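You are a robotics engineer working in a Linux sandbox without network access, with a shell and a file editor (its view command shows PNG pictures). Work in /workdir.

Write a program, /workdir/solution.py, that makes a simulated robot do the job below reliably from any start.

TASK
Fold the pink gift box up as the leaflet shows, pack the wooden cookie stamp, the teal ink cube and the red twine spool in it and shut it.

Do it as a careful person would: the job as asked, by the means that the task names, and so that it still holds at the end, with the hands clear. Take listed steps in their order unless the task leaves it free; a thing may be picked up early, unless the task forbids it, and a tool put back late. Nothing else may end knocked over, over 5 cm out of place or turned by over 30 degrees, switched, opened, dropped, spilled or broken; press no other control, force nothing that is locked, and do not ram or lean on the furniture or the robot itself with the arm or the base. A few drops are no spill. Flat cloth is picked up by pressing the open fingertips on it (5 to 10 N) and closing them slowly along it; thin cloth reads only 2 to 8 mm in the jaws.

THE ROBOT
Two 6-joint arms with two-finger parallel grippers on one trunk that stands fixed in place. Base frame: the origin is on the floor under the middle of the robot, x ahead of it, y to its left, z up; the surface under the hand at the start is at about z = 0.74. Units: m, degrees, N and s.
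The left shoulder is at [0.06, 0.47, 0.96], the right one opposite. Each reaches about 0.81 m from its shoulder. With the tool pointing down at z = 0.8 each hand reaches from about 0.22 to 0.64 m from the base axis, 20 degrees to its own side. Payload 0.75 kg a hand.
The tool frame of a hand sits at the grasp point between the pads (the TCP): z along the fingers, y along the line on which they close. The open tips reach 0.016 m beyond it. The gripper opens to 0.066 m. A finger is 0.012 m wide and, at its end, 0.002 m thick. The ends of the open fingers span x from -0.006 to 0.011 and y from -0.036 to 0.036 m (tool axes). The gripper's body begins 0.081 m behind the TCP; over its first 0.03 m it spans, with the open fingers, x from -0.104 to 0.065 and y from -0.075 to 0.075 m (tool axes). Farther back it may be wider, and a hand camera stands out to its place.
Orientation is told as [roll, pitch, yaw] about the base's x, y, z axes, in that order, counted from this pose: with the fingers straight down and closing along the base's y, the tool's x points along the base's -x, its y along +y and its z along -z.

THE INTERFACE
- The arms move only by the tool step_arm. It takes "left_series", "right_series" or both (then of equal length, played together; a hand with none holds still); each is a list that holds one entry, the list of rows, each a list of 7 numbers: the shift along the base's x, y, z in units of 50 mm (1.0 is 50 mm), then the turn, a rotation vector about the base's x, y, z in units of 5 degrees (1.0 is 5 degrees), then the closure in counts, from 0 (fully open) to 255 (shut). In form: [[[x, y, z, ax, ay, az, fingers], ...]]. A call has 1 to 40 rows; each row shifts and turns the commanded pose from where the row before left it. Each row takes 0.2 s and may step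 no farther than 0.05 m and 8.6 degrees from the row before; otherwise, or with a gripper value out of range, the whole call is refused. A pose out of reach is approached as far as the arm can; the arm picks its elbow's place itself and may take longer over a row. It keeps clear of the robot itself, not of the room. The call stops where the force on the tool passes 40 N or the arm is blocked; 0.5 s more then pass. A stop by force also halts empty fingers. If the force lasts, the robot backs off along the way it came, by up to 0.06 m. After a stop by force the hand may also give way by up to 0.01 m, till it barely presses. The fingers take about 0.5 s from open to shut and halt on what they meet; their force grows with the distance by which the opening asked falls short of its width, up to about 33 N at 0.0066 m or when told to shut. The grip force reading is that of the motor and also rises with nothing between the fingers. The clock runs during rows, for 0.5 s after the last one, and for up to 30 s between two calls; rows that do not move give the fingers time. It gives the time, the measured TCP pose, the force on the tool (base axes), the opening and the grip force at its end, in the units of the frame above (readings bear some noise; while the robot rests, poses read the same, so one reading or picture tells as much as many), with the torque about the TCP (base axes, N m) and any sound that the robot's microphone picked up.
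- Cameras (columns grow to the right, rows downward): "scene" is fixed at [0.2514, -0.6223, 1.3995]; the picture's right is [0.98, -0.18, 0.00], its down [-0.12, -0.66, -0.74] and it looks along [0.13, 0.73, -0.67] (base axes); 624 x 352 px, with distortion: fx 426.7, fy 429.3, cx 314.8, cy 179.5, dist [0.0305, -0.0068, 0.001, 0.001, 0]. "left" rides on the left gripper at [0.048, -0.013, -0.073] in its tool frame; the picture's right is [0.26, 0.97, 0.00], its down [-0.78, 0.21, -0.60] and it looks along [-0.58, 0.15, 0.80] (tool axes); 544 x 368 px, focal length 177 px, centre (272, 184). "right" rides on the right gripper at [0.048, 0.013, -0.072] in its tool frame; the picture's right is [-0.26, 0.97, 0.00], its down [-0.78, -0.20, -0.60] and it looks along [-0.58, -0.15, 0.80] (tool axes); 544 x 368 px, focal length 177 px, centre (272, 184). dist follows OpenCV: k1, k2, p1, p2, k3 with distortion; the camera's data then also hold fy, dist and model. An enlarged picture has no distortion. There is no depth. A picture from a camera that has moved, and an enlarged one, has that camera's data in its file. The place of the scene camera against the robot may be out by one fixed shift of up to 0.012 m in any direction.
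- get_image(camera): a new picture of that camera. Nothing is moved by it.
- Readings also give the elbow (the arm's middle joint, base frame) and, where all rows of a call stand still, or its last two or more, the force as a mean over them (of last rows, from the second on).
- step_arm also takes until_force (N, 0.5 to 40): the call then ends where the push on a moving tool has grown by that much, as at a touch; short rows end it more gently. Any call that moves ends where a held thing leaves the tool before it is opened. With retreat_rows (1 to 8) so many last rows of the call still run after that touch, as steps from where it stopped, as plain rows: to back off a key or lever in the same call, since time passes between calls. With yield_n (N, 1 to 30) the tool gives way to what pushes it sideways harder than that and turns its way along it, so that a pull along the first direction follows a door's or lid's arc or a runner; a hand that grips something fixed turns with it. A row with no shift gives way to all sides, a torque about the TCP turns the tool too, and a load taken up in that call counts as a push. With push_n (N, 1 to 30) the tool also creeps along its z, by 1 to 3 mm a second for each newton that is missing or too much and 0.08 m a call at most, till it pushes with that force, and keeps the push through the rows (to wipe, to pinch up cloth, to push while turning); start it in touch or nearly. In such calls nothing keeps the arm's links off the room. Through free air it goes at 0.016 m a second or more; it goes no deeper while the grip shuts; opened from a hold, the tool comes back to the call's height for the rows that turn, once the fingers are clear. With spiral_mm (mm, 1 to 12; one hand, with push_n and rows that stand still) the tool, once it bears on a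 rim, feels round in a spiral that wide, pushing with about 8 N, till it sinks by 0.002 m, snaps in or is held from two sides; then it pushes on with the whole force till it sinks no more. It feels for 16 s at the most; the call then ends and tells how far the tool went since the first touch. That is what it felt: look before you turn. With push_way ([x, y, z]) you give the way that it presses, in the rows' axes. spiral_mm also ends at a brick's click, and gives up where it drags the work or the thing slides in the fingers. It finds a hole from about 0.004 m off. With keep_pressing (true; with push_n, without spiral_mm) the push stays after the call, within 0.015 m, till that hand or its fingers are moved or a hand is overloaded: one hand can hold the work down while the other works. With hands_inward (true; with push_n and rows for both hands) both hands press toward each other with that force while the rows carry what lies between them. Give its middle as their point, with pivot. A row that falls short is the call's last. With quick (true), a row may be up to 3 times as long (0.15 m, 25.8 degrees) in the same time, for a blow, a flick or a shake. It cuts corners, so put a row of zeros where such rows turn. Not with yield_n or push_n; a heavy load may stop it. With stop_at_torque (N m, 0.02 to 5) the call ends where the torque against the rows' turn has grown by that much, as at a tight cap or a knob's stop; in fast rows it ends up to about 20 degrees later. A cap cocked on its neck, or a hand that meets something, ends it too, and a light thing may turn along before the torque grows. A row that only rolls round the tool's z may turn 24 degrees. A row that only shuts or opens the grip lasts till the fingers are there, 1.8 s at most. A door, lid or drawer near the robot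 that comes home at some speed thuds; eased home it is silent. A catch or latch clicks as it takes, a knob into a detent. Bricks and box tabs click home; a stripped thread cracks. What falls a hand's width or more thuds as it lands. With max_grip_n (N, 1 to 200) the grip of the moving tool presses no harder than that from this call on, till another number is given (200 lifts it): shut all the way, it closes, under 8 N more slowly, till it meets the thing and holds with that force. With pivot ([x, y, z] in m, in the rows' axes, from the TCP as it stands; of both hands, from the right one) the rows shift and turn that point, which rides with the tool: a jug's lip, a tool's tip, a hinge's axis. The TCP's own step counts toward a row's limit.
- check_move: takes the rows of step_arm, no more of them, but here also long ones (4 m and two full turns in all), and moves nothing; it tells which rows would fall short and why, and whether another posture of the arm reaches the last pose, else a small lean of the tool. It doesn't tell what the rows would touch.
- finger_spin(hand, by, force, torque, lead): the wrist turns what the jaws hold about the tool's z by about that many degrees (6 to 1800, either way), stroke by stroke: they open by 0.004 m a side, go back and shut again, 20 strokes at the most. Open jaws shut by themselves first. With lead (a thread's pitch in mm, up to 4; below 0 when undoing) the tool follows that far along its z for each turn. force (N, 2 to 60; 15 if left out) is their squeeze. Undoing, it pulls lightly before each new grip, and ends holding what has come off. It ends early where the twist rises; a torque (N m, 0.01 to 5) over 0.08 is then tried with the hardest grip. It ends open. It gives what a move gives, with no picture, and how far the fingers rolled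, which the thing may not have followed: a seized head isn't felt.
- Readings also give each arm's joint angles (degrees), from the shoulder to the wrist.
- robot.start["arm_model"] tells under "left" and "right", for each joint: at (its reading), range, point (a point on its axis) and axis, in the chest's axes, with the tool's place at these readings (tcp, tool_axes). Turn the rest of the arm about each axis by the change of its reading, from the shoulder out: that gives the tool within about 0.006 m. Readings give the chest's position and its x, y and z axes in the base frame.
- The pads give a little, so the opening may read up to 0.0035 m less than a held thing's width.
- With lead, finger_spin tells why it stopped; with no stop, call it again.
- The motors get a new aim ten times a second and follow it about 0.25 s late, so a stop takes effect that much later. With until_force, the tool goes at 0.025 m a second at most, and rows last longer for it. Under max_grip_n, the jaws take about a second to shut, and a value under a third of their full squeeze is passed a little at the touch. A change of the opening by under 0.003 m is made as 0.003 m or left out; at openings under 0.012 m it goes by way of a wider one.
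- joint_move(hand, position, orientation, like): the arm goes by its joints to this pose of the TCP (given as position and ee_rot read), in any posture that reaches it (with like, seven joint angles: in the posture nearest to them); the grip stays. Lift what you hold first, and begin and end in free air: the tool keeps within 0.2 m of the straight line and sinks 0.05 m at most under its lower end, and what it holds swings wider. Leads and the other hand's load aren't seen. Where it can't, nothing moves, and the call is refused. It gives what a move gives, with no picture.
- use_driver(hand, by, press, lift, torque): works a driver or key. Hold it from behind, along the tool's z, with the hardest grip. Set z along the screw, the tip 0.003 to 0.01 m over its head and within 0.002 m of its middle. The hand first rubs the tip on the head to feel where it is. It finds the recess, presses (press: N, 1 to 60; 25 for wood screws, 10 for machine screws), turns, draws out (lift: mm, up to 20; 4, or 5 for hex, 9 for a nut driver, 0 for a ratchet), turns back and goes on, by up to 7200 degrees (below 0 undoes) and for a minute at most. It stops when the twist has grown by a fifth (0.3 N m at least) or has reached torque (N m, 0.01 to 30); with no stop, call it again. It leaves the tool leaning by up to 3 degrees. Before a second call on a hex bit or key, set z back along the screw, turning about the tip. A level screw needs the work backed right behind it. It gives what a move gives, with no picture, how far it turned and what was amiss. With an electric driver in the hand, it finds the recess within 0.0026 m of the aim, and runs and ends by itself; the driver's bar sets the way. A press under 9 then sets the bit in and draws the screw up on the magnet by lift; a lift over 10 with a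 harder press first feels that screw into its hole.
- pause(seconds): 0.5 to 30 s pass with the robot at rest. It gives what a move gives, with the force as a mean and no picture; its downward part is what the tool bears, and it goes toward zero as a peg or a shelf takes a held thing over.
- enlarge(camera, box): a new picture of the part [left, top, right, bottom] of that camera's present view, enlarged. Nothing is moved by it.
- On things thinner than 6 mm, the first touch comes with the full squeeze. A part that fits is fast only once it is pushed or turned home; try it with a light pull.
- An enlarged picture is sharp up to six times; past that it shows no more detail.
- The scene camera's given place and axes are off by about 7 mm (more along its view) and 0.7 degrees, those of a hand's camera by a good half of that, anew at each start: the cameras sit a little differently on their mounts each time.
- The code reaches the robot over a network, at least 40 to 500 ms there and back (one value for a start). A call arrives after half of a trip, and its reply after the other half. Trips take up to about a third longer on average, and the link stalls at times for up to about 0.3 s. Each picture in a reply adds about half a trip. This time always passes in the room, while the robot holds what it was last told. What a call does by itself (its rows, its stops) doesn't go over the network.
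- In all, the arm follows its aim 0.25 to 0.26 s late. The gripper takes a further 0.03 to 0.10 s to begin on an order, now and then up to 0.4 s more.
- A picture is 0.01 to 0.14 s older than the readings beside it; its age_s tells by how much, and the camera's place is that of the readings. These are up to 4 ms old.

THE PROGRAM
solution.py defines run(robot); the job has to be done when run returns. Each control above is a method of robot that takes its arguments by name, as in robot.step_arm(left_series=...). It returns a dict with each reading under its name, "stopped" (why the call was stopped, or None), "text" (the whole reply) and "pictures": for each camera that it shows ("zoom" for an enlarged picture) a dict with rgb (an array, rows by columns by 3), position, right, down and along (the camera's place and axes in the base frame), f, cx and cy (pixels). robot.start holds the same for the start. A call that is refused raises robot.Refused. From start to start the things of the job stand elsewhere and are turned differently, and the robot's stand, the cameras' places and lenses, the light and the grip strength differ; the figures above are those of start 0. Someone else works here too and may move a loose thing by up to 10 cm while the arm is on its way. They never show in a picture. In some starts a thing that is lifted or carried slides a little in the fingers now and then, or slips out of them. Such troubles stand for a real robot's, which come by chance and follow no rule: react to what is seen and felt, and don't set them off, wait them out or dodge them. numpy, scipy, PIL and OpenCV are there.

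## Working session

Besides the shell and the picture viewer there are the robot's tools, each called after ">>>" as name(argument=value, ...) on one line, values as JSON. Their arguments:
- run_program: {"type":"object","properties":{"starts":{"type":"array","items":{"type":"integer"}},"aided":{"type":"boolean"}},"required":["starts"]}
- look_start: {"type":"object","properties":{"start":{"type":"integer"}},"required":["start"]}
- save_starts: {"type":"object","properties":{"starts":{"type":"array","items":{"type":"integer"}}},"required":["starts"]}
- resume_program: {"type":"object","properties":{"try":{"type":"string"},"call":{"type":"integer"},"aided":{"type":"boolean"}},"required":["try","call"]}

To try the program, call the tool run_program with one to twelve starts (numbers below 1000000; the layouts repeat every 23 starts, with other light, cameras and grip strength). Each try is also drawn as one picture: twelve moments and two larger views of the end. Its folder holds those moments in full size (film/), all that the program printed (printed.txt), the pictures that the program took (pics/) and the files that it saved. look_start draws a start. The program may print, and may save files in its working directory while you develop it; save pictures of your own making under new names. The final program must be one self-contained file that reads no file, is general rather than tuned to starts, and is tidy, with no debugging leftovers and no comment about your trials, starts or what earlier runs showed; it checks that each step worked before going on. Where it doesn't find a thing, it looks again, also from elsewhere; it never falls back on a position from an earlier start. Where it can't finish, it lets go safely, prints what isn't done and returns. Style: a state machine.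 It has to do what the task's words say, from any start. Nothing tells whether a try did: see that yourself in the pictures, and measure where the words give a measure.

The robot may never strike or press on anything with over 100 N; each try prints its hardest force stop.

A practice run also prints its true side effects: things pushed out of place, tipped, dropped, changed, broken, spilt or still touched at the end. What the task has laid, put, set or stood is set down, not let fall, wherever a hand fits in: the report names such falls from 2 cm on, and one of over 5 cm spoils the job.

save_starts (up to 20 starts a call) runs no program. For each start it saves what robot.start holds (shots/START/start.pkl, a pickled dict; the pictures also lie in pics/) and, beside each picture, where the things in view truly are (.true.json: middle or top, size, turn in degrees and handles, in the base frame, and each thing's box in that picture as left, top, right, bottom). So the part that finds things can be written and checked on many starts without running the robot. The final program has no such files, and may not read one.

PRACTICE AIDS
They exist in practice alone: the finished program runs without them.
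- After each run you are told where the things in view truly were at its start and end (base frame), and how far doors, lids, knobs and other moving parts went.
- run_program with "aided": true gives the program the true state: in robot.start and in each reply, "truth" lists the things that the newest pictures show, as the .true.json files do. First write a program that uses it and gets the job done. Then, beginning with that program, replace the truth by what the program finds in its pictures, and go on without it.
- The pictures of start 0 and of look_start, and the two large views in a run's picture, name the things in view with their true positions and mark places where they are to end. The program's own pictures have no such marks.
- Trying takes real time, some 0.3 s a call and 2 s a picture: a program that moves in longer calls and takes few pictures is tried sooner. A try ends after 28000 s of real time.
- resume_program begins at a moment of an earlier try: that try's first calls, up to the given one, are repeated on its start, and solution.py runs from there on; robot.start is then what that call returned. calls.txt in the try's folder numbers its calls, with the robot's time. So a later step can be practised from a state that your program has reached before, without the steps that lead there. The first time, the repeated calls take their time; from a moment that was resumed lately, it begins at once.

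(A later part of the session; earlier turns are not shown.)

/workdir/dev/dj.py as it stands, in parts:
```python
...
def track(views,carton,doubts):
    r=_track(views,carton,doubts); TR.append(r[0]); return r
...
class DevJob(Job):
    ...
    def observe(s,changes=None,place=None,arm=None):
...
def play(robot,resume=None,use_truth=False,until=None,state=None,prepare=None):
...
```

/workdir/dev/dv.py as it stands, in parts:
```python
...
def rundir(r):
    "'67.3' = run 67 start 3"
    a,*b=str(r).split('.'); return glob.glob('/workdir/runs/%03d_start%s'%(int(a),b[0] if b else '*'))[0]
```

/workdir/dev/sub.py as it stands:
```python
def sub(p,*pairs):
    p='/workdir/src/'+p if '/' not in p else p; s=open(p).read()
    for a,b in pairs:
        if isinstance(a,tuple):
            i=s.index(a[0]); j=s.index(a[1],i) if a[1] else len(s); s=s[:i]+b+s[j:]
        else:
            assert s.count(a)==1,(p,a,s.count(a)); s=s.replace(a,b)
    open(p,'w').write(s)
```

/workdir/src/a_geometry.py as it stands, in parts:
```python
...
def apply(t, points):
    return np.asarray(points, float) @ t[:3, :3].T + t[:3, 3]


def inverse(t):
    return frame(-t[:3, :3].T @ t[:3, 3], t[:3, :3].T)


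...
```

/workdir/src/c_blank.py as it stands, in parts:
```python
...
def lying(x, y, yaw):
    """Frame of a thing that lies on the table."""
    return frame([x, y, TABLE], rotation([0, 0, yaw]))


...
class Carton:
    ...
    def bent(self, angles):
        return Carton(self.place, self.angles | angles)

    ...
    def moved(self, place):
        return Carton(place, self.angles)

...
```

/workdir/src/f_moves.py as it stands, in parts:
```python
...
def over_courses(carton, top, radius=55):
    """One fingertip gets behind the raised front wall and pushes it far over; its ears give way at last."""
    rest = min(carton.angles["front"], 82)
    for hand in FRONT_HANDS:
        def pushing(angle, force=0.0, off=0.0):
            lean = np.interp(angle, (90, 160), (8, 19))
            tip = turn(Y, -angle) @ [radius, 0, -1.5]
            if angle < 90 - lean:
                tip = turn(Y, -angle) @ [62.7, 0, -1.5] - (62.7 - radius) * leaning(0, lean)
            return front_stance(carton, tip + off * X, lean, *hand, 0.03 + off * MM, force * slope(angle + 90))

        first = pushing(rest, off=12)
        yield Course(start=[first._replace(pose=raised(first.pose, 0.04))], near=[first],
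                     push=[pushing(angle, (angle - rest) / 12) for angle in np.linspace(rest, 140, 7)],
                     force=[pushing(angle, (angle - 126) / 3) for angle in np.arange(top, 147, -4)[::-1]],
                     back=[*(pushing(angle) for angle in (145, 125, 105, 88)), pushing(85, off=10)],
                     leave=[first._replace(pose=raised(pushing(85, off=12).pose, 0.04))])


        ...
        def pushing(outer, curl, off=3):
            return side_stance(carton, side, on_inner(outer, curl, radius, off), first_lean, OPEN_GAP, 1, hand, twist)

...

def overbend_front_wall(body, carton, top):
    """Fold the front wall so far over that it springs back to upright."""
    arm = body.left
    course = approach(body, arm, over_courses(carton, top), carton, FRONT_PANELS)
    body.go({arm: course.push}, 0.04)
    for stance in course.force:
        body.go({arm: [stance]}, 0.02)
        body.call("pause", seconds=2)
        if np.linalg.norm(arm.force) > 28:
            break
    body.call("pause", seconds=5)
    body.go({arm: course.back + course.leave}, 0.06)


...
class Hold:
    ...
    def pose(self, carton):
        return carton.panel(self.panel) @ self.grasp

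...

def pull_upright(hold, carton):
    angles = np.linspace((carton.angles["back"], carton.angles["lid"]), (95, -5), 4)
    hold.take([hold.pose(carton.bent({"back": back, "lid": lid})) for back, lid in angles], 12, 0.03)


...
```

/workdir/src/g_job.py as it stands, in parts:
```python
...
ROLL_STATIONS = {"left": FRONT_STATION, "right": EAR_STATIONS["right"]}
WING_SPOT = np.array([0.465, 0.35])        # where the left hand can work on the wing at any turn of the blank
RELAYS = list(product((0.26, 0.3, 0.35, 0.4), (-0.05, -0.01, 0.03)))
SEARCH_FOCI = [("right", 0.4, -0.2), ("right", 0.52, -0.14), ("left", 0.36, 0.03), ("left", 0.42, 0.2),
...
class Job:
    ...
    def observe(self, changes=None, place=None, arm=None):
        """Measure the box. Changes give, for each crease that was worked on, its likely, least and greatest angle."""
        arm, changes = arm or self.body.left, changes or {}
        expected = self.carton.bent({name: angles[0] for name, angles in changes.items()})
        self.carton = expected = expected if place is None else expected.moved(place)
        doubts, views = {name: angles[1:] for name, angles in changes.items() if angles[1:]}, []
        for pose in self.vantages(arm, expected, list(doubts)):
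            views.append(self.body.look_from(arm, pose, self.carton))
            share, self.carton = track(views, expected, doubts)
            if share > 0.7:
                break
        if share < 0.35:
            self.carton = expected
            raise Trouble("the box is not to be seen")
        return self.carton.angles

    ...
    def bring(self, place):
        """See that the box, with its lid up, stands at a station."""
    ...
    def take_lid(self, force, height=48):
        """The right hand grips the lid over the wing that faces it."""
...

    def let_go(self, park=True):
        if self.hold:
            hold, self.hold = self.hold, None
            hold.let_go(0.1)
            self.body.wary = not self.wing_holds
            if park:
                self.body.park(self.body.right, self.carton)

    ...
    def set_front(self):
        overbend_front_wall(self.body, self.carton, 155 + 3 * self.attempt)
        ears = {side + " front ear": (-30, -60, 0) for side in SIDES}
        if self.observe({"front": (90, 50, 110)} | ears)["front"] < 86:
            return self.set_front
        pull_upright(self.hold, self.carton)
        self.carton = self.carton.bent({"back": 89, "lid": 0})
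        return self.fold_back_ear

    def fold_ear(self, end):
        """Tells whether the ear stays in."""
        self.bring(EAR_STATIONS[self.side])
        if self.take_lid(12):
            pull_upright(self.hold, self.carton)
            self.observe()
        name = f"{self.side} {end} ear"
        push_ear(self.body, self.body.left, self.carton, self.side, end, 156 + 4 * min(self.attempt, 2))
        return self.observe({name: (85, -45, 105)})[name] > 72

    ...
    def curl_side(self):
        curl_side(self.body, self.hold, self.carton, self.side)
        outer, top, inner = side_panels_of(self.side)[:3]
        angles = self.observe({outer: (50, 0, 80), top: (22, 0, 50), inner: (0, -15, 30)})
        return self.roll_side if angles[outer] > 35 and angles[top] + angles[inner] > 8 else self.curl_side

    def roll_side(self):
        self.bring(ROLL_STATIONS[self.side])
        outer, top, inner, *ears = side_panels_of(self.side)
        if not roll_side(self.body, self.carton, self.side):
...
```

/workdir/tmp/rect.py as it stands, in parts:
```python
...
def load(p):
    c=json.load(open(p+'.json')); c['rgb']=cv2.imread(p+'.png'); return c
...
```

```bash
cd /workdir && cat src/d_vision.py src/d_witems.py; cat dev/bench.py
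```

```text
class View:
    """A picture with its camera; a hand's view keeps the arm's reading for later correction."""

    def __init__(self, picture, arm=None):
        self.rgb = picture["rgb"].astype(np.float32)
        self.focal = np.array([picture["f"], picture.get("fy", picture["f"])])
        self.centre = np.array([picture["cx"], picture["cy"]]) - 0.5
        self.dist = picture.get("dist", np.zeros(5))
        axes = np.column_stack([picture["right"], picture["down"], picture["along"]])
        self.pose = frame(picture["position"], Rotation.from_matrix(axes).as_matrix())
        self.arm = arm
        if arm:
            self.q = arm.q.copy()
            self.seat = inverse(arm.chain.forward(self.q)) @ self.pose
            self.pose = self.corrected(arm.offset, arm.mount)
        self.white = self.table_colour()
        self.colour = cv2.GaussianBlur(self.rgb, (0, 0), 0.6) / self.white
        red, green, blue = self.colour.transpose(2, 0, 1)
        self.pink = np.clip((red + 0.8 * blue - 1.8 * green) / (red + green + blue + 0.1) / 0.115, -0.15, 1)
        dark = cv2.morphologyEx((self.colour.max(-1) < 0.36).astype(np.uint8), cv2.MORPH_OPEN, np.ones((5, 5)))
        self.blind = cv2.dilate(cv2.morphologyEx(dark, cv2.MORPH_CLOSE, np.ones((11, 11))), np.ones((7, 7)))
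        self.evidence = np.where(self.blind, 0, self.pink - 0.45)

    def table_colour(self):
        pixels = self.rgb[::4, ::4].reshape(-1, 3) + 1
        red, green, blue = pixels.T
        pale = (green > 90) & (red < 1.18 * green) & (red > 0.95 * green) & (blue > 0.76 * green) & (red < 252)
        return np.median(pixels[pale], 0) if pale.sum() > 200 else np.array([195, 184, 166], np.float32)

    def corrected(self, offset, mount):
        seat = frame(self.seat[:3, 3] + mount[:3], rotation(mount[3:]) @ self.seat[:3, :3])
        return self.arm.chain.forward(self.q + offset) @ seat

    def riding(self, tip):
        """The camera's frame when its hand's fingertips are elsewhere."""
        return tip @ inverse(self.arm.chain.forward(self.q + self.arm.offset)) @ self.pose

    def project(self, points, pose=None):
        """Pixels of points in the base frame."""
        pose = self.pose if pose is None else pose
        local = (points - pose[:3, 3]) @ pose[:3, :3]
        flat = local[..., :2] / np.maximum(local[..., 2:], 1e-3)
        r2 = np.minimum((flat ** 2).sum(-1, keepdims=True), 2.0)
        return self.centre + self.focal * flat * (1 + self.dist[0] * r2 + self.dist[1] * r2 ** 2)

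    def sample(self, image, pixels, outside=0.0):
        return map_coordinates(image, [pixels[..., 1], pixels[..., 0]], np.float32, order=1, cval=outside)

    def shows(self, pixels):
        return self.sample(self.blind, pixels, 1) < 0.5


def units(vectors):
    return vectors / (np.linalg.norm(vectors, axis=-1, keepdims=True) + 1e-12)


def dots(a, b):
    return (a * b).sum(-1)


def first_hits(carton, eye, points):
    """How far beyond each point the line of sight through it first meets the box."""
    shares = np.full(len(points), np.inf)
    for name, (normals, distances) in BORDERS.items():
        back = inverse(carton.panel(name))
        start, way = apply(back, eye), (points - eye) @ back[:3, :3].T
        share = -start[2] / (way[:, 2] + 1e-12)
        inside = ((start[:2] + share[:, None] * way[:, :2]) @ normals.T - distances).max(1) < 0
        shares = np.where(inside & (share > 0), np.minimum(share, shares), shares)
    return (shares - 1) * np.linalg.norm(points - eye, axis=1)


class Rims:
    """The borders at which a view should show the box's pink ending: against the room, or at the pale cut edge."""

    def __init__(self, view, carton, pose=None, names=PANELS, anywhere=False):
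        self.view, pose = view, view.pose if pose is None else pose
        eye, chosen = pose[:3, 3], np.isin(RIM_PANELS, [list(PANELS).index(name) for name in names])
        self.panels, self.local, cut = RIM_PANELS[chosen], RIM_POINTS[chosen], RIM_CUT[chosen]
        axes = np.array([carton.panel(name)[:3, :3] for name in PANELS])[self.panels]
        points, normals, faces = self.points(carton), dots(axes, RIM_NORMALS[chosen, None]), axes[..., 2]
        sight, tangents = units(eye - points), cross(faces, normals)
        across = units(cross(sight, tangents))
        across *= np.sign(dots(across, normals))[:, None]
        shift = np.where(cut[:, None], np.sign(dots(faces, sight))[:, None] * faces, across) * CARD / 2
        points = points + shift
        depth = (points - eye) @ pose[:3, 2]
        pixel = depth[:, None] / view.focal[0]
        strip = cut * (dots(normals, sight) > 0) * np.abs(dots(faces, across)) * CARD
        rays = np.concatenate([points, points - 2 * pixel * across, points + (2.5 * pixel + strip[:, None]) * across])
        here, inside, outside = first_hits(carton, eye, rays).reshape(3, -1)
        pixels = view.project(points, pose)
        along = view.project(points + 1e-4 * tangents, pose) - pixels
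        out = units(along[:, ::-1] * [1, -1])
        out *= np.sign(dots(view.project(points + 1e-4 * across, pose) - pixels, out))[:, None]
        good = (depth > 0.03) & (here > -0.004) & np.isfinite(inside) & (anywhere | view.shows(pixels))
        good &= np.isinf(outside) | (strip > 1.3 * pixel[:, 0])
        self.local = self.local + dots(axes.transpose(0, 2, 1), shift[:, None])
        self.pixels, self.out, self.across = pixels, out, across
        self.keep(good)

    def keep(self, chosen):
        for name in ("panels", "local", "pixels", "out", "across"):
            setattr(self, name, getattr(self, name)[chosen])

    def points(self, carton):
        frames = np.array([carton.panel(name) for name in PANELS])[self.panels]
        return dots(frames[:, :3, :3], self.local[:, None]) + frames[:, :3, 3]

    def drops(self, reach):
        """Pixel offsets across the borders, and how much the pink falls off at each."""
        steps = np.arange(-reach - 2.5, reach + 2.6, 0.5)
        line = self.pixels[:, None] + self.out[:, None] * steps[:, None]
        pink = self.view.sample(self.view.pink, line)
        return steps[3:-3], (pink[:, :-6] - pink[:, 6:]) * self.view.shows(line[:, 3:-3])

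    def support(self, reach=1.5):
        """For each point, from 0 to 1, how well the picture bears it out."""
        steps, drops = self.drops(reach)
        return np.clip(drops[:, np.abs(steps) <= reach].max(1) / 0.4, 0, 1)

    def snap(self, reach):
        """Move the pixels to the borders that the picture shows nearby, and drop those without one."""
        steps, drops = self.drops(reach)
        rows = np.arange(len(drops))[:, None]
        best = 2 + (np.minimum(drops, 0.6) * np.exp(-(steps / (2 * reach)) ** 2))[:, 2:-2].argmax(1)
        near = np.clip(best[:, None] + np.arange(-4, 5), 0, len(steps) - 1)
        peak = drops[rows, near].max(1)
        weights = np.maximum(drops[rows, near] - 0.4 * peak[:, None], 1e-6)
        self.pixels = self.pixels + self.out * (dots(weights, steps[near]) / weights.sum(1))[:, None]
        self.keep(peak > 0.25)
        return self

    def misses(self, carton, pose):
        return dots(self.view.project(self.points(carton), pose) - self.pixels, self.out)


def robust_fit(residuals, start, spread, scale, rounds=6, prior=None):
    """Gauss-Newton with outlier weights and a prior of the given spread."""
    x = np.array(start, float)
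    prior = x.copy() if prior is None else prior
    for _ in range(rounds):
        miss = residuals(x)
        jac = np.column_stack([(residuals(x + 1e-5 * e) - miss) / 1e-5 for e in np.eye(len(x))])
        weight = 1 / (1 + (miss / scale) ** 2) / scale ** 2
        normal = jac.T @ (jac * weight[:, None]) + np.diag(1 / spread ** 2)
        x -= np.linalg.solve(normal, jac.T @ (weight * miss) + (x - prior) / spread ** 2)
    return x


def drifted(pose, drift):
    return frame(pose[:3, 3] + drift[:3], rotation(drift[3:]) @ pose[:3, :3])


def lock_on(view, carton):
    """The borders of the flat blank in one view, found by letting its camera drift toward them."""
    drift = np.zeros(6)
    carton = sweep([view], sweep([view], carton, PANELS, 0.06, 12, 0.012), PANELS, 0.015, 4.5, 0.005)
    for reach in (14, 7, 3):
        rims = Rims(view, carton, drifted(view.pose, drift)).snap(reach)
        if len(rims.pixels) < 25:
            return None
        drift = robust_fit(lambda x: rims.misses(carton, drifted(view.pose, x)), drift,
                           np.r_[[0.004] * 3, [0.03] * 3], max(0.5, reach / 4), 4, np.zeros(6))
    return rims if np.median(np.abs(rims.misses(carton, drifted(view.pose, drift)))) < 0.5 else None


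def calibrate(arms, found, place):
    """Fit joint offsets, camera mounts and the blank's place to its borders in many views; gives place and misfit."""
    slot = {arm: 3 + 13 * k for k, arm in enumerate(arms)}
    x = np.concatenate([place] + [np.r_[arm.offset, arm.mount, 0] for arm in arms])
    prior = np.r_[place, np.zeros(13 * len(arms))]
    per_arm = np.r_[np.radians([0.5, 0.5, 0.5, 2, 2, 2]), [0.004] * 3, np.radians([0.4] * 3), 0.5]
    spread = np.concatenate([[0.05, 0.05, 0.2]] + [per_arm] * len(arms))

    def misses(x):
        blank, own = Carton(x[:3]), {arm: x[first:] for arm, first in slot.items()}
        return np.concatenate([rims.misses(blank, rims.view.corrected(*own[rims.view.arm][:12].reshape(2, 6)))
                               + own[rims.view.arm][12] for rims in found])

    for scale in (8, 2, 0.8):
        x = robust_fit(misses, x, spread, scale, 3, prior)
    for arm, first in slot.items():
        offset, arm.mount = x[first:first + 12].reshape(2, 6)
        arm.aim, arm.offset = arm.aim + offset - arm.offset, offset
    return x[:3], np.median(np.abs(misses(x)))


def sweep(views, carton, names, span, spin, step):
    """The place, within a span (m) and a spin (degrees), at which the pink in some views suits the box best."""
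    shifts, yaws = np.arange(-span, span + 1e-6, step), np.arange(-spin, spin + 1e-6, 300 * step)
    grid = np.array(list(product(shifts, shifts, [0])))
    scores = np.zeros((len(yaws), len(grid)))
    for view in views:
        rims = Rims(view, carton, names=names, anywhere=True)
        rims.keep(slice(None, None, 3))
        points = rims.points(carton) - carton.base[:3, 3]
        for k, yaw in enumerate(yaws):
            for s in (1, -1):
                probes = (points - s * 0.7 * step * rims.across) @ turn(Z, yaw).T + carton.base[:3, 3]
                scores[k] += s * view.sample(view.evidence, view.project(probes + grid[:, None])).sum(1)
    k, best = np.unravel_index(scores.argmax(), scores.shape)
    return Carton(carton.place + [*grid[best, :2], np.radians(yaws[k])], carton.angles)


def silhouette(view, carton):
    mask = np.zeros(view.pink.shape, np.uint8)
    for name, panel in PANELS.items():
        corners = apply(carton.panel(name), np.c_[panel[3], np.zeros(len(panel[3]))] * MM)
        if ((corners - view.pose[:3, 3]) @ view.pose[:3, 2]).min() > 0.01:
            cv2.fillConvexPoly(mask, np.round(view.project(corners) * 4).astype(np.int32), 1, shift=2)
    return mask


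def scan(views, carton, name, angles):
    """The box with one crease at that of some angles which the views bear out best, by its borders and its area."""
    def score(angle):
        bent = carton.bent({name: angle})
        return sum((Rims(view, bent, names=carton.shown).support(2) - 0.45).sum()
                   + (silhouette(view, bent) * view.evidence).sum() / 40 for view in views)

    expected = carton.angles[name]
    return carton.bent({name: max(angles, key=lambda angle: score(angle) - abs(angle - expected) / 30)})


def refine(views, carton, names, reaches):
    """Fit the place and the angles of the named panels to their borders; each camera may be a little off."""
    free = [name for name in names if name != "base"]
    prior = np.r_[carton.place, [carton.angles[name] for name in free], np.zeros(3 * len(views))]
    spread = np.r_[0.004, 0.004, 0.03, [PLAY.get(name.split()[-1], 1.5) for name in free], [0.0002] * 3 * len(views)]

    def state(x):
        poses = [frame(drift) @ view.pose for view, drift in zip(views, x[3 + len(free):].reshape(-1, 3))]
        return Carton(x[:3], carton.angles | dict(zip(free, x[3:]))), poses

    def misses(x):
        box, poses = state(x)
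        return np.concatenate([rims.misses(box, pose) for rims, pose in zip(found, poses)])

    x = prior
    for reach in reaches:
        box, poses = state(x)
        found = [Rims(view, box, pose, names).snap(reach) for view, pose in zip(views, poses)]
        x = robust_fit(misses, x, spread, max(0.7, reach / 3), 3, prior)
    return state(x)[0]


PLAY = {"outer": 1.0, "top": 0.3, "inner": 0.3, "lid": 1.5, "back": 3, "front": 2.5, "wing": 4, "tuck": 1.0}


def agreement(views, carton, names, reach=2):
    """The share of the named panels' borders that the views bear out, and how many points they could show."""
    support = np.concatenate([Rims(view, carton, names=names).support(reach) for view in views])
    return support.sum() / max(len(support), 1), len(support)


def unexplained(views, carton):
    """The share of the pink around the box that its silhouette does not cover."""
    inside = outside = 1
    for view in views:
        pink, mask = (view.evidence > 0.15).astype(np.uint8), silhouette(view, carton)
        patches = cv2.connectedComponents(cv2.erode(pink, np.ones((3, 3))))[1]
        joined = np.isin(patches, patches[mask > 0]) & (patches > 0)
        inside, outside = inside + joined.sum(), outside + (joined > cv2.dilate(mask, np.ones((7, 7)))).sum()
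    return outside / inside


def track(views, carton, doubts):
    """Find the box again: first its place, by the panels that are sure, then each doubtful crease within its range.
    Gives how well the views bear it out, and the box."""
    unsure = [kin for name in doubts for kin in family(name)]
    sure, found = [name for name in carton.shown if name not in unsure], []
    for stages in ([], [(0.13, 45, 0.013)]):
        box = carton
        for stage in stages + [(0.016, 6, 0.004)]:
            box = sweep(views, box, sure, *stage)
        box = refine(views, box, sure, (8, 5, 3))
        for name in list(doubts) * min(len(doubts), 2):
            box = scan(views, box, name, np.arange(doubts[name][0], doubts[name][1] + 1, 5))
        box = refine(views, box, box.shown, (5, 3, 2))
        found.append((agreement(views, box, box.shown)[0] - 2 * unexplained(views, box), box))
        if found[-1][0] > 0.7:
            break
    return max(found, key=lambda pair: pair[0])


def vagueness(lens, pose, carton, names):
    """How poorly a camera at this pose would tell the box's place and the angles of the named creases."""
    rims = Rims(lens, carton, pose, carton.shown)
    changes = [carton.moved(carton.place + step) for step in np.diag([MM, MM, 0.008])]
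    changes += [carton.bent({name: carton.angles[name] + 2}) for name in names]
    jac = np.column_stack([rims.misses(change, pose) for change in changes])
    return np.trace(np.linalg.inv(jac.T @ jac + 0.1 * np.eye(len(changes))))


class Item(NamedTuple):
    """A thing to pack: its width and that of its top's colour (mm), that hue, and its spot and the hand's lean in the box."""
    name: str
    width: int
    size: int
    hue: tuple
    spot: tuple
    lean: float


ITEMS = (Item("teal ink cube", 34, 34, (0.19, 0.40), (27, 29), 22),
         Item("red twine spool", 38, 28, (0.67, 0.175), (27, -28), 22),
         Item("wooden cookie stamp", 40, 40, (0.385, 0.345), (-20, 0), 4))
ITEM_HEIGHT = 0.019


def top_view(view, place, span):
    """The view's colours in the level plane of a frame, one pixel a millimetre, and where they are known."""
    steps = np.arange(-span, span + 1) * MM
    points = apply(place, np.stack([*np.meshgrid(steps, steps), 0 * np.add.outer(steps, steps)], -1))
    pixels = view.project(points).astype(np.float32)
    known = cv2.remap(1 - view.blind, pixels, None, cv2.INTER_NEAREST) * (dots(points - view.pose[:3, 3], view.pose[:3, 2]) > 0.02)
    return cv2.remap(view.colour, pixels, None, cv2.INTER_LINEAR) + 0.02, known.astype(np.float32)


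def shifted(image, right, down):
    return np.roll(image, (-int(round(down)), -int(round(right))), (0, 1))


def likeness(item, colour, known):
    """For each pixel of a top view, how well the item's top fits there with its sides along the rows and columns."""
    shares, half = colour[..., :2] / colour.sum(-1, keepdims=True), item.size // 2
    if "wooden" not in item.name:
        away = np.linalg.norm(shares - item.hue, axis=-1) / np.linalg.norm(np.subtract(item.hue, 1 / 3))
        tint = (np.clip(2 - 2.5 * away, 0, 1) * np.clip(colour.max(-1) / 0.45, 0, 1) ** 2 * known).astype(np.float32)
        inner, outer = (cv2.boxFilter(tint, -1, (side, side), normalize=False) for side in (item.size + 1, item.size + 9))
        return (inner - 1.5 * (outer - inner)) / (0.8 * item.size ** 2)
    wood = cv2.blur((np.linalg.norm(shares - item.hue, axis=-1) < 0.042) * known, (item.size - 6,) * 2)
    shade = np.log(colour) * known[..., None]
    trusted = cv2.erode(known, np.ones((7, 7)))
    sides = 1.0
    for right, down in ((1, 0), (0, 1)):
        step = (shifted(shade, 2 * right, 2 * down) - shifted(shade, -2 * right, -2 * down)) * trusted[..., None]
        step = cv2.blur(step, (1 + (item.size - 6) * down, 1 + (item.size - 6) * right))
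        step = 1.3 - 0.195 / (np.linalg.norm(step, axis=-1) + 0.15)
        sides = sides * shifted(step, half * right, half * down) * shifted(step, -half * right, -half * down)
    light, sectors = shade.mean(-1), []
    for angle in np.radians(np.arange(0, 360, 22.5)):
        inside, ring, outside = (shifted(light, r * np.cos(angle), r * np.sin(angle)) for r in (12.5, 15.5, 18.5))
        sectors.append(np.clip((np.minimum(inside, outside) - ring) / 0.04, -0.5, 1))
    return wood ** 2 * (0.6 * np.sqrt(sides) + 0.6 * np.maximum(np.mean(sectors, 0), 0))


def spot_item(view, item, centre, span):
    """How well, and at which place, an item is best seen within a span (mm) about a point at the height of its top."""
    def best(centre, span, yaws):
        options = []
        for yaw in yaws:
            place, border = frame(centre, turn(Z, yaw)), item.size // 2 + 6
            fit = likeness(item, *top_view(view, place, span + border))[border:-border, border:-border]
            row, column = np.unravel_index(cv2.GaussianBlur(fit, (0, 0), 1).argmax(), fit.shape)
            options.append((fit[row, column], place @ frame([(column - span) * MM, (row - span) * MM, 0])))
        return max(options, key=lambda option: option[0])

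    place = best(centre, span, range(0, 90, 15))[1]
    return best(place[:3, 3], 6, range(0, 90, 3))


def bare_table(view, spot):
    """Whether the view shows nothing but the table top around a spot."""
    colour, known = top_view(view, lying(*spot, 0), 42)
    tint = np.abs(colour[..., 0] - colour[..., 2]) / colour.sum(-1)
    return ((tint < 0.085) * known).mean() > 0.97
"""bench.py runs...: tracker errors (mm at panel centres, mean bias of the run removed)"""
import sys; sys.path.insert(0,'/workdir/dev')
from ot import *
for run in sys.argv[1:]:
    rows=[]; t0=time.time()
    for k,o in enumerate(observations(run)):
        if not o['true']: continue
        sh,c=dv.track(o['views'],o['expected'],o['doubts']); N=[n for n in c.shown if tname(n) in o['seen']]
        E=np.array([apply(c.panel(n),np.r_[CENTRES[n],0]*MM)-apply(o['true'].panel(n),np.r_[CENTRES[n],0]*MM) for n in N])*1e3
        rows.append((k,sh,c,o,E))
    bias=np.median([r[4].mean(0) for r in rows],0); worst=[np.linalg.norm(r[4]-bias,axis=1).max() for r in rows]
    print(run,'bias',bias,'median worst %.1f'%np.median(worst),'%.1fs each'%((time.time()-t0)/len(rows)))
    for (k,sh,c,o,E),w in zip(rows,worst):
        if w>3.5 or sh<.7: print('  ',k,'%.2f %.0fmm'%(sh,w),short(c,list(o['doubts']) or ['back']).split('|')[0],'err',diff(c,o['true'],o['seen'],3))
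```

```bash
cd /workdir && cat dev/dv.py | head -150; cat dev/calls.py
```

```text
"""Development harness: loads the source parts, logs calls."""
import glob, pickle, sys, os, time
for _f in sorted(glob.glob('/workdir/src/[a-x]_*.py')): exec(compile(open(_f).read(),_f,'exec'))
from lab import montage
np.set_printoptions(precision=2,suppress=True,linewidth=200)
SHORT=lambda n:n.replace('pink gift box ','').replace('pink gift box','box').replace('left ','L').replace('right ','R').replace(' wall','').replace(' ','_')
class Logged:
    def __init__(s,robot): s.r=robot; s.start=robot.start; s.Refused=robot.Refused; s.log=[('start',{},robot.start)]; s.T={}; s.n=0; s.note(robot.start)
    def note(s,r):
        s.seen={SHORT(t['name']):t for t in r.get('truth',[])}; s.T.update(s.seen)
    def __getattr__(s,name):
        def f(**kw):
            r=getattr(s.r,name)(**kw); s.log.append((name,kw,r)); s.n+=1; s.note(r)
            if r.get('stopped'): print('  [%d]'%s.n,r['stopped'].split(';')[0].replace('stopped in ','')[:90])
            if 'out of reach' in r.get('text',''): print('  [%d] REACH'%s.n,r['text'].split('out of reach')[1].split('(')[1].split('\n')[0][:80])
            for k in r:
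                if k=='heard' and type(s.r).__name__!='Fake': print('  [%d] SOUND'%s.n,k,r[k])
            return r
        return f
    def angles(s): return ' '.join('%s=%.1f'%(n,t['now']) for n,t in s.seen.items() if 'now' in t and abs(t['now'])>.25)+(' | box %s yaw %.0f tilt %s'%(s.seen['box']['centre'],s.seen['box']['yaw']+90,s.seen['box']['tilt']) if 'box' in s.seen else '')
    def save(s): pickle.dump(s.log,open('log.pkl','wb'))
def zoom_at(B,sc,P,size):
    v=View(sc); (u,w_),d=v.project(np.array(P,float)); w=size*v.focal[0]/d/2; h=w*352/624
    u=np.clip(u,w,624-w); w_=np.clip(w_,h,352-h)
    return B.call('enlarge',camera='scene',box=[float(x) for x in(u-w,w_-h,u+w,w_+h)])['pictures']['zoom']
def pics(run,sel=None):
    log=pickle.load(open(run+'/log.pkl','rb'))
    return [p['rgb'] for l in log[1:] for k,p in l[2].get('pictures',{}).items() if sel is None or k in sel]
def lastrun(): return sorted(glob.glob('/workdir/runs/*'))[-1]
os.makedirs('/workdir/ckpt',exist_ok=True)
def checkpoint(name,R,B,**extra):
    pickle.dump((B.arms,extra,R.n,R.T),open('/workdir/ckpt/%s.pkl'%name,'wb')); print('CKPT',name,os.path.basename(os.getcwd()),R.n)
def tray_block(t): return (lying(*t['centre'][:2],np.radians(t['yaw'])),np.array([.05,.125,.024]))
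def restore(name,robot):
    R=Logged(robot); arms,extra,R.n,T=pickle.load(open('/workdir/ckpt/%s.pkl'%name,'rb')); R.T={**T,**R.T}
    B=Body.__new__(Body); B.clicks=0; B.robot=R; B.arms=arms; B.left,B.right=arms['left'],arms['right']
    for a in arms.values():
        a.chain.upright=a.chain.links(np.zeros(6))
        if not hasattr(a,'astray'): a.astray=True
        if not hasattr(a,'strain'): a.strain=np.zeros(6); a.push=np.zeros(3)
    B.blocks=[tray_block(R.T['narrow_kit_tray'])] if 'narrow_kit_tray' in R.T else []
    return R,B,extra
def hand(box,p,az,tilt,roll=0):
    """tip at p (mm, box frame, z from table); body leans toward azimuth az by tilt; roll 0: closing line in the lean plane."""
    return box@frame(np.array(p,float)*MM,turn(Z,az)@turn(Y,tilt)@turn(Z,roll-90)@DOWN)
def finger(T,gap,which=1):
    """pose such that the finger at tool y=which*gap/2 has its inner tip edge at T."""
    return T@frame([0,-which*gap/2,0])
def rel(box,arm): return apply(inverse(box),arm.pose[:3,3])*1e3
def cal_quick(R,B):
    b=R.T['box']; place=np.array([*b['centre'][:2],np.radians(b['yaw']+90)]); box=lying(*place); views=[]
    B.move(B.left,[frame([.33,.35,.95],DOWN)],.2)
    for arm,sg in((B.right,-1),(B.left,1)):
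        E=[]
        for (x,y,z,yaw,tx,ty) in [(0,60,180,-45,0,0),(0,90,130,-90,10,0),(30,100,110,-20,-30,0),(60,120,150,-120,-20,10),(-10,60,100,30,-20,0),(50,150,90,-70,-45,0),(0,80,120,10,0,-25),(80,60,140,-60,-15,25)]:
            if sg<0: y+=20; tx-=12
            T=box@frame(np.array([x,sg*y,z])*MM,turn(X,sg*tx)@turn(Y,ty)@turn(Z,sg*yaw)@DOWN)
            try: B.move(arm,[T],.15)
            except Trouble as e: continue
            B.call('pause',seconds=.5); views.append(B.look(arm.side)); E.append((arm.pose-arm.target)[:3,3])
        arm.command[:3,3]+=np.mean(E,0); print('err',np.mean(E,0)*1e3,np.std(E,0)*1e3)
        B.move(arm,[frame([.35,sg*.3,.95],DOWN)],.2)
    place,med,used=calibrate([B.left,B.right],views,place); print(place*[1e3,1e3,57.3],med,len(used))
    return place
def true_box(R,place0,b0):
    b=R.T['box']; 
    if 'Lfront_ear' in R.seen and 0: pass
    return lying(place0[0]+b['centre'][0]-b0['centre'][0],place0[1]+b['centre'][1]-b0['centre'][1],place0[2]+np.radians(b['yaw']-b0['yaw']))
CENTRES={'front':(-90.3,0),'back':(90.6,0),'lid':(179.3,0),'tuck':(265.5,0),'base':(0,0)}
for _s,_k in(('left',1),('right',-1)):
    for _n,_c in {'front ear':(-89.1,116.2),'back ear':(89.1,116.2),'outer':(0,124.9),'top':(0,159.8),'inner':(0,194.1),'wing':(180,106)}.items(): CENTRES[_s+' '+_n]=(_c[0],_k*_c[1])
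def tname(n): return {'tuck':'tuck_flap','base':'box'}.get(n) or n.replace('left ','L').replace('right ','R').replace('wing','lid_wing').replace('top','wall_top').replace(' ','_')
def truth(R,gauge=None):
    ang={n:R.T[tname(n)]['now'] for n in PANELS if n!='base' and tname(n) in R.T}
    b=R.seen.get('box',R.T['box']); c=Carton([0,0,0],ang); names=[n for n in PANELS if tname(n) in R.seen and all(p is None or tname(p) in R.seen for p in chain_of(n))]
    if len(names)<3: x=np.r_[b['centre'][:2],np.radians(b['yaw']+90)]
    else:
        A=np.array([apply(c.panel(n),np.r_[CENTRES[n],0]*MM)[:2] for n in names]); W=np.array([R.seen[tname(n)]['centre'][:2] for n in names])
        a,w=A-A.mean(0),W-W.mean(0); yaw=np.arctan2((a[:,0]*w[:,1]-a[:,1]*w[:,0]).sum(),(a*w).sum())
        x=np.r_[W.mean(0)-rotation([0,0,yaw])[:2,:2]@A.mean(0),yaw]
    if gauge is not None:
        x=np.r_[apply(gauge,[x[0],x[1],0])[:2],x[2]+np.arctan2(gauge[1,0],gauge[0,0])]
    return Carton(x,ang)
def chain_of(n):
    p=PANELS[n][0]
    return [] if p in(None,'base') else [p]+chain_of(p)
def gauge_of(R,place): return lying(*place)@inverse(truth(R).base)
def brief(R):
    c=truth(R); b=R.seen.get('box',{})
    return ' '.join('%s=%.0f'%(n,t['now']) for n,t in R.seen.items() if 'now' in t and abs(t['now'])>1.5)+' |%.0f %.0f %.1f'%tuple(c.place*[1e3,1e3,57.3])+(' tilt%d'%b['tilt'] if b.get('tilt') else '')
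ABBR={'front':'F','back':'B','lid':'lid','tuck':'tuck'}
for _s in('left','right'):
    for _n,_a in{'front ear':'fe','back ear':'be','outer':'o','top':'t','inner':'i','wing':'w'}.items(): ABBR[_s+' '+_n]=_s[0].upper()+_a
class Eye:
    """see(tag): pictures from some cameras, prints the merged truth, gives the true carton"""
    def __init__(s,R,B,G): s.R,s.B,s.G=R,B,G; s.last={}
    def __call__(s,tag='',cams=('scene',),full=False):
        seen={}
        for c in cams: s.B.look(c); seen.update(s.R.seen)
        ex=getattr(s,'expect',None)
        if ex:
            for n,a in ex.angles.items():
                if n!='base' and tname(n) not in seen and tname(n) in s.R.T: s.R.T[tname(n)]=dict(s.R.T[tname(n)],now=a)
        s.expect=None; s.R.seen=seen; c=truth(s.R,s.G); b=seen.get('box',{}); out=[]
        for n,a in c.angles.items():
            if n in ABBR and tname(n) in seen and (full and abs(a)>1.5 or abs(a-s.last.get(n,0))>1.5): out.append('%s=%.0f'%(ABBR[n],a)); s.last[n]=a
        print('[%d]'%s.R.n,tag,' '.join(out),'|%.0f %.0f %.1f'%tuple(c.place*[1e3,1e3,57.3]),'tilt%d'%b['tilt'] if b.get('tilt') else '')
        return c
ALL=('scene','left','right')
import copy
_body_call=Body.call
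def _snap_call(self,name,**kw):
    r=_body_call(self,name,**kw); R=self.robot
    if isinstance(R,Logged): R.__dict__.setdefault('states',{})[R.n]=pickle.dumps((self.arms,R.T))
    return r
Body.call=_snap_call
def _save(s):
    pickle.dump(s.log,open('log.pkl','wb')); pickle.dump((s.__dict__.get('states',{}),s.__dict__.get('E',{})),open('states.pkl','wb'))
Logged.save=_save
def resume(run,n,robot):
    """state after call n of a run; R.E = extras dict that is saved with every run"""
    states,E=pickle.load(open(glob.glob('/workdir/runs/%03d_*'%run)[0]+'/states.pkl','rb')); arms,T=pickle.loads(states[n])
    pickle.dump((arms,E,n,T),open('/workdir/ckpt/_tmp.pkl','wb')); R,B,E=restore('_tmp',robot); R.E=E
    return R,B,E

_choose=Body.choose
def why(B,arm,course,carton,touched=()):
    """posture cost and the tightest places of a course"""
    cost,P=arm.chain.postures([s.pose for s in course]); o=B.other(arm)
    C=np.array([arm_balls(arm,q,s.gap) for q,s in zip(P,course)]); rooms={}
    for n in PANELS if carton else ():
        if n not in touched:
            b,h=carton.beside(n,C); rooms[n]=np.hypot(np.maximum(b,0),h)-CARD/2
    rooms['other']=(cdist(C.reshape(-1,3),arm_balls(o,o.aim,o.gap))-ARM_RADII).min(1).reshape(len(P),-1)-.012
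    rooms['table']=np.where(ARM_RADII>.01,C[...,2]-TABLE,1)
    A=np.array([arm_balls(arm,q-arm.offset,OPEN_GAP) for q in P]); rooms['stand']=np.maximum(A[...,0]-STAND[0],A[...,2]-STAND[1])-GUARD
    for k,(p,h) in enumerate(B.blocks): rooms['block%d'%k]=(np.abs(apply(inverse(p),C))-h).max(-1)
    def part(j): return 'fing%d'%-(HAND_BALLS[j,2]*1e3) if j<36 else 'rail' if j<46 else 'd405' if j<54 else 'cam' if j<56 else 'body' if j<59 else 'arm'
    out=[]
    for n,r in rooms.items():
        r=r-ARM_RADII; i,j=np.unravel_index(r.argmin(),r.shape); out.append((r.min(),'%s/%s@%d:%.0f'%(n,part(j),i,r.min()*1e3)))
    d=[np.linalg.norm(np.subtract(*arm.chain.links(x)[1][[4,1]])) for x in P]
    slack=np.degrees(np.minimum(P-arm.chain.limits[:,0],arm.chain.limits[:,1]-P)).min()
    return 'post %.2f (d%.2f pitch%.0f slack%.0f) '%(cost,max(d),np.degrees(np.abs(P[:,4])).min(),slack)+' '.join(t for r,t in sorted(out)[:3] if r<.012)
def _loud_choose(self,arm,courses,carton,touched=(),still=None):
    r=_choose(self,arm,courses,carton,touched,still)
    if self.cost>.9 and isinstance(self.robot,Logged) and sys._getframe(1).f_code.co_name=='travel': print('  cost %.1f'%self.cost,arm.side,list(touched)[:1],why(self,arm,r[0],carton,touched))
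    return r
Body.choose=_loud_choose
def trace_steps(R,B,G,arm,stances,names,ref,speed=.04):
import sys; sys.path.insert(0,'/workdir/dev')
from dv import *
# calls.py side [first:last] [run]: readings after each call
a=sys.argv[1:]; side=a[0]; run=a[2] if len(a)>2 else lastrun(); log=pickle.load(open(run+'/log.pkl','rb'))
for i,(n,kw,r) in eval('list(enumerate(log))[%s]'%(a[1] if len(a)>1 else ':')):
    if side+'_position' not in r: print(i,n,kw.get('camera','')); continue
    rows=len((kw.get(side+'_series') or [[]])[0])
    print(i,n[:5],rows,'p',(np.array(r[side+'_position'])*1e3).round(1),'r',r[side+'_ee_rot'],'F',r[side+'_ft_force'],'g%.1f/%.1f'%(r[side+'_finger_gap']*1e3,r[side+'_gripper_force']),' '.join('%s=%.0f'%(SHORT(t['name']),t['now']) for t in r.get('truth',[]) if abs(t.get('now',0))>1.5),r.get('stopped') or '')
```

```bash
cd /workdir && cat > dev/lag.py <<'EOF'
"""lag.py run side first last: pose - target (mm, box axes), joint lack, push"""
import sys; sys.path.insert(0,'/workdir/dev')
from dv import *
d=rundir(sys.argv[1]); S,_=pickle.load(open(d+'/states.pkl','rb'))
for n in range(int(sys.argv[3]),int(sys.argv[4])+1):
    if n not in S: continue
    arms,T=pickle.loads(S[n]); a=arms[sys.argv[2]]; b=T['box']; Bx=lying(*b['centre'][:2],np.radians(b['yaw']+90))
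    e=(a.pose-a.target)[:3,3]@Bx[:3,:3]*1e3
    print(n,'lag',e.round(0),'in box',(apply(inverse(Bx),a.pose[:3,3])*1e3).round(0),'dq',np.degrees(a.q+a.offset-a.aim).round(1),'sense',a.sense.round(0),'push',(a.push@Bx[:3,:3]).round(0),'B%.0f'%T['back']['now'])
EOF
python dev/lag.py 67.3 right 176 179; python dev/lag.py 67.3 right 206 213;  python dev/lag.py 67.3 right 242 242; python dev/lag.py 67.3 right 250 253; echo; python dev/lag.py 67.12 right 202 208
```

```text
176 lag [-1. -0.  0.] in box [ 92. -54. 107.] dq [ 0.1  0.1 -0.1 -0.4 -0.1  0.3] sense [ 1. -1.  1. -1.  1.  1.] push [0. 0. 0.] B72
177 lag [-1. -0.  0.] in box [ 92. -54. 107.] dq [ 0.1  0.1 -0.  -0.3 -0.1  0.4] sense [ 1. -1.  1. -1.  1.  1.] push [0. 0. 0.] B70
178 lag [-1. -0.  0.] in box [ 92. -54. 107.] dq [ 0.  -0.1  0.   0.1  0.3  0.2] sense [1. 1. 1. 1. 1. 1.] push [ -6.  -0. -15.] B70
179 lag [-2. -0.  0.] in box [ 91. -55. 107.] dq [-0.  -0.1  0.  -0.1  0.5  0.2] sense [1. 1. 1. 1. 1. 1.] push [ -6.   0. -15.] B70
206 lag [-3. -3. -3.] in box [ 98. -55. 104.] dq [ 0.1 -0.1  0.3 -0.1  0.9  0.5] sense [1. 1. 1. 1. 1. 1.] push [ -6.   0. -15.] B64
207 lag [-3. -3. -3.] in box [ 98. -55. 104.] dq [ 0.1 -0.1  0.3 -0.1  0.9  0.5] sense [1. 1. 1. 1. 1. 1.] push [ -6.   0. -15.] B64
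208 lag [-3. -3. -3.] in box [ 98. -55. 104.] dq [ 0.1 -0.1  0.3 -0.1  0.9  0.5] sense [1. 1. 1. 1. 1. 1.] push [ -6.   0. -15.] B64
209 lag [ 6.  3. -1.] in box [ 63. -54. 112.] dq [-0.5 -0.1  0.3  0.  -0.1  0.2] sense [ 1.  1. -1.  1. -1. -1.] push [  0.   0. -12.] B85
210 lag [-1. -1.  0.] in box [ 63. -54. 113.] dq [ 0.2 -0.  -0.1  0.3 -0.1 -0.2] sense [ 1. -1. -1. -1. -1. -1.] push [ 0.  0. -1.] B85
211 lag [-1.  0. -1.] in box [ 73. -54. 111.] dq [ 0.2  0.2 -0.2  2.2 -0.2 -1.5] sense [-1.  1. -1. -1.  1.  1.] push [ 0.  0. -1.] B80
212 lag [ 3. -0. -2.] in box [ 77. -55. 110.] dq [-0.2  0.1  0.1  0.3 -0.2  0.6] sense [-1.  1.  1.  1.  1.  1.] push [  0.   0. -12.] B76
213 lag [ 4. -1. -2.] in box [ 78. -55. 110.] dq [-0.2  0.1  0.3  0.2 -0.2  0.7] sense [-1.  1.  1.  1.  1.  1.] push [  0.   0. -12.] B76
242 lag [-1. -1. -2.] in box [ 74. -55. 110.] dq [-0.  -0.   0.2 -0.9  0.5  1.2] sense [-1.  1. -1.  1.  1. -1.] push [  0.   0. -12.] B79
250 lag [ 0.  1. -0.] in box [ 72. -56. 112.] dq [-0.   0.2 -0.2 -0.7 -0.1  0.5] sense [-1. -1. -1. -1. -1. -1.] push [ 0.  0. -1.] B79
251 lag [-1. -1. -1.] in box [ 67. -56. 111.] dq [ 0.1  0.1  0.1 -0.2  0.1  0.4] sense [ 1.  1. -1.  1. -1. -1.] push [ 0.  0. -1.] B82
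252 lag [ 1. -1. -2.] in box [ 69. -55. 110.] dq [ 0.  -0.1  0.5 -0.1  0.   0.5] sense [ 1.  1.  1.  1.  1. -1.] push [  0.   0. -12.] B81
253 lag [ 2. -1. -2.] in box [ 70. -54. 110.] dq [-0.  -0.1  0.5 -0.1  0.   0.5] sense [ 1.  1.  1.  1.  1. -1.] push [  0.   0. -12.] B81

202 lag [-2. -2. -3.] in box [ 99. -51. 103.] dq [ 0.1  0.1 -0.   0.2  0.7 -0.3] sense [ 1.  1.  1.  1.  1. -1.] push [ -6.  -0. -15.] B66
203 lag [-2. -2. -3.] in box [ 99. -51. 103.] dq [ 0.1  0.1 -0.   0.2  0.7 -0.3] sense [ 1.  1.  1.  1.  1. -1.] push [ -6.  -0. -15.] B66
204 lag [ 4.  3. -2.] in box [ 59. -51. 111.] dq [-0.5 -0.1  0.1  0.5  0.4 -0.2] sense [ 1.  1. -1.  1. -1. -1.] push [  0.   0. -12.] B90
205 lag [1. 0. 0.] in box [ 58. -53. 113.] dq [-0.1 -0.1 -0.1  0.4 -0.2 -0.4] sense [ 1. -1. -1. -1. -1. -1.] push [ 0.  0. -1.] B89
206 lag [ 1. -0. -0.] in box [ 64. -53. 112.] dq [-0.  -0.   0.3  0.  -0.7  0.3] sense [-1.  1. -1. -1.  1.  1.] push [ 0.  0. -1.] B86
207 lag [ 2. -0. -1.] in box [ 64. -52. 111.] dq [-0.1  0.1 -0.   1.   0.1 -0.7] sense [-1.  1.  1.  1.  1.  1.] push [  0.   0. -12.] B87
208 lag [ 2. -0. -1.] in box [ 64. -52. 111.] dq [-0.1  0.1 -0.   1.   0.2 -0.7] sense [-1.  1.  1.  1.  1.  1.] push [  0.   0. -12.] B86
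```

```bash
cd /workdir && python - <<'EOF'
import sys; sys.path.insert(0,'dev')
from sub import sub
sub('src/f_moves.py',
('''            push=[pushing(angle, (angle - rest) / 12) for angle in np.linspace(rest, 140, 7)],''' if False else '''                     push=[pushing(angle, (angle - rest) / 12) for angle in np.linspace(rest, 140, 7)],''',
 '''                     push=[pushing(angle, (angle - rest) / 12) for angle in np.linspace(rest, min(top, 140), 7)],'''),
('''back=[*(pushing(angle) for angle in (145, 125, 105, 88)), pushing(85, off=10)],''',
 '''back=[*(pushing(angle) for angle in (145, 125, 105, 88) if angle < top), pushing(85, off=10)],'''),
('''"""One fingertip gets behind the raised front wall and pushes it far over; its ears give way at last."""''',
 '''"""One fingertip gets behind the raised front wall and pushes it in; far over, its flat ears give way."""'''),
('''def overbend_front_wall(body, carton, top):
    """Fold the front wall so far over that it springs back to upright."""''','''def push_front_wall(body, carton, top):
    """Push the front wall in to an angle, and let it spring back."""'''),
('''def pull_upright(hold, carton):
    angles = np.linspace((carton.angles["back"], carton.angles["lid"]), (95, -5), 4)
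''','''def pull_upright(hold, carton, aim=95):
    """Draw the lid forward while the load keeps the base from sliding; the back wall stays a little short of the aim."""
    angles = np.linspace((carton.angles["back"], carton.angles["lid"]), (aim, 90 - aim), 4)
'''))
sub('src/g_job.py',
('overbend_front_wall(','push_front_wall('),
('''            share, self.carton = track(views, expected, doubts)
''','''            share, seen = track(views, expected, doubts)
            self.carton = expected.moved(seen.place).bent({name: seen.angles[name] for name in (*changes, *SWAYING)})
'''),
('''RELAYS =''','''SWAYING = ("front", "back", "lid")         # creases that change without being worked on
RELAYS ='''),
('''        pull_upright(self.hold, self.carton)
        self.carton = self.carton.bent({"back": 89, "lid": 0})
        return self.fold_back_ear
''','''        self.square_back(95)
        return self.fold_back_ear
'''),
('''        if self.take_lid(12):
            pull_upright(self.hold, self.carton)
            self.observe()
        name =''','''        if self.take_lid(12) or self.carton.angles["back"] < 82:
            self.square_back(95)
        name ='''),
('''    def let_go(self, park=True):''','''    def square_back(self, aim):
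        pull_upright(self.hold, self.carton, aim)
        self.observe({"back": (88, 70, 100), "lid": (2,)})

    def let_go(self, park=True):'''),
('''        return self.roll_side if angles[outer] > 35 and angles[top] + angles[inner] > 8 else self.curl_side

    def roll_side(self):
        self.bring(ROLL_STATIONS[self.side])
''','''        return self.square_walls if angles[outer] > 35 and angles[top] + angles[inner] > 8 else self.curl_side

    def square_walls(self):
        """Stand the front and the back wall upright, or their ears would stick up into the fold of the side."""
        self.bring(ROLL_STATIONS[self.side])
        self.take_lid(12)
        if self.side == "left":
            self.square_back(99)
            push_front_wall(self.body, self.carton, 97)
        angles = self.observe({"front": (89, 70, 100)})
        return self.roll_side if min(angles["front"], angles["back"]) > 83 or self.attempt else self.square_walls

    def roll_side(self):
'''),
('''            return self.roll_side
        rolled''','''            return self.square_walls
        rolled'''),
)
EOF
grep -n "square" src/g_job.py; cat > solution.py <<'EOF'
import sys; sys.path.insert(0,'/workdir/dev')
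from dj import *
def run(robot): play(robot,resume=('67.3',249),state='square_walls',until='fold_back_ear')
EOF
cat dev/dry.py; grep -n "^249\|^250" runs/067_start3/calls.txt | cut -c1-100
```

```text
152:    def square_back(self, aim):
274:        self.square_back(95)
281:            self.square_back(95)
296:        return self.square_walls if angles[outer] > 35 and angles[top] + angles[inner] > 8 else self.curl_side
298:    def square_walls(self):
303:            self.square_back(99)
306:        return self.roll_side if min(angles["front"], angles["back"]) > 83 or self.attempt else self.square_walls
312:            return self.square_walls
"""Dry run of the Job against a kinematic stand-in: dry.py <layouts...>; with no layout, runs solution.py."""
import sys,inspect; sys.path.insert(0,'/workdir/dev')
import dv,dj
from dj import *
os.chdir('/workdir/tmp'); LAY=pickle.load(open('/workdir/dev/layouts.pkl','rb'))
class Fake:
    class Refused(Exception): pass
    rows=0
    def __init__(s,k): s.start=pickle.load(open('/workdir/shots/%d/start.pkl'%k,'rb')); s.T=LAY[k]
    def __getattr__(s,name):
        def f(**kw):
            for k in('left_series','right_series'):
                if k in kw:
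                    r=np.array(kw[k][0]); assert len(r)<=40
                    a,b=np.linalg.norm(r[:,:3],axis=1).max(),np.linalg.norm(r[:,3:6],axis=1).max()*5
                    if a>1 or b>8.6: print('!! ROW TOO LONG',a,b)
                    s.rows+=len(r)
            s.rows+=3+5*kw.get('seconds',0); c=kw.get('camera','scene')
            return {'t':s.rows/5,'text':'','stopped':None,'pictures':{c:s.start['pictures'][c]},**({'heard':'click click'} if 'roll_side' in [f.function for f in inspect.stack(0)[:12]] else {})}
        return f
_call=Body.call
def call(self,name,**kw):
    r=_call(self,name,**kw); st={f.function:f.frame for f in inspect.stack(0)[:7]}
    for a in self.arms.values():
        a.q=a.aim-a.offset
        if a.grip<255: a.gap=.066*(1-a.grip/255)
        elif a.side+'_series' in kw and 'squeeze' in st:
            a.gap=st['transfer'].f_locals['item'].width*MM if 'transfer' in st else next((g for n,g in dict(pinch_up=.062,flatten_wing=.0065,grip_corner=.045).items() if n in st),.002)
    return r
Body.call=call
def stub(F):
    b=F.T['pink gift box']; P=np.array([*b['centre'][:2],np.radians(b['yaw']+90)])
    dv.track=lambda v,c,d:(1,c); dv.sweep=lambda v,c,*a:Carton(P); dv.agreement=lambda *a:(1,99); dv.refine=lambda v,c,*a:c
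    dv.lock_on=lambda v,c:type('R',(),dict(view=v))(); dv.calibrate=lambda a,f,p:(P,.1)
    t=F.T['teal ink cube']; tray=inverse(lying(*t['centre'][:2],np.radians(t['yaw'])))
    dv.bare_table=lambda v,s:(np.abs(apply(tray,[*s,0])[:2])-[.05,.125]).max()>.05
    def spot(s,view,item,centre,span):
        fn=[f.function for f in inspect.stack(0)[:4]]; t=F.T.get(item.name) or F.T['teal ink cube']
        if 'seek' in fn: s.places[item]=frame([*t['centre'][:2],.763],turn(Z,t['yaw']))
        elif 'reach_item' in fn: s.places[item]=inspect.stack(0)[1].frame.f_locals['before']
        else: s.places[item]=s.carton.base
        return True
    DevJob.spot=spot
if len(sys.argv)>1:
    for k in map(int,sys.argv[1:]):
        F=Fake(k); stub(F); print('== layout',k); play(F)
else:
    import runpy; F=Fake(16); stub(F); runpy.run_path('/workdir/solution.py')['run'](F)
249:249 562.2 s get_image
250:250 564.9 s step_arm
```

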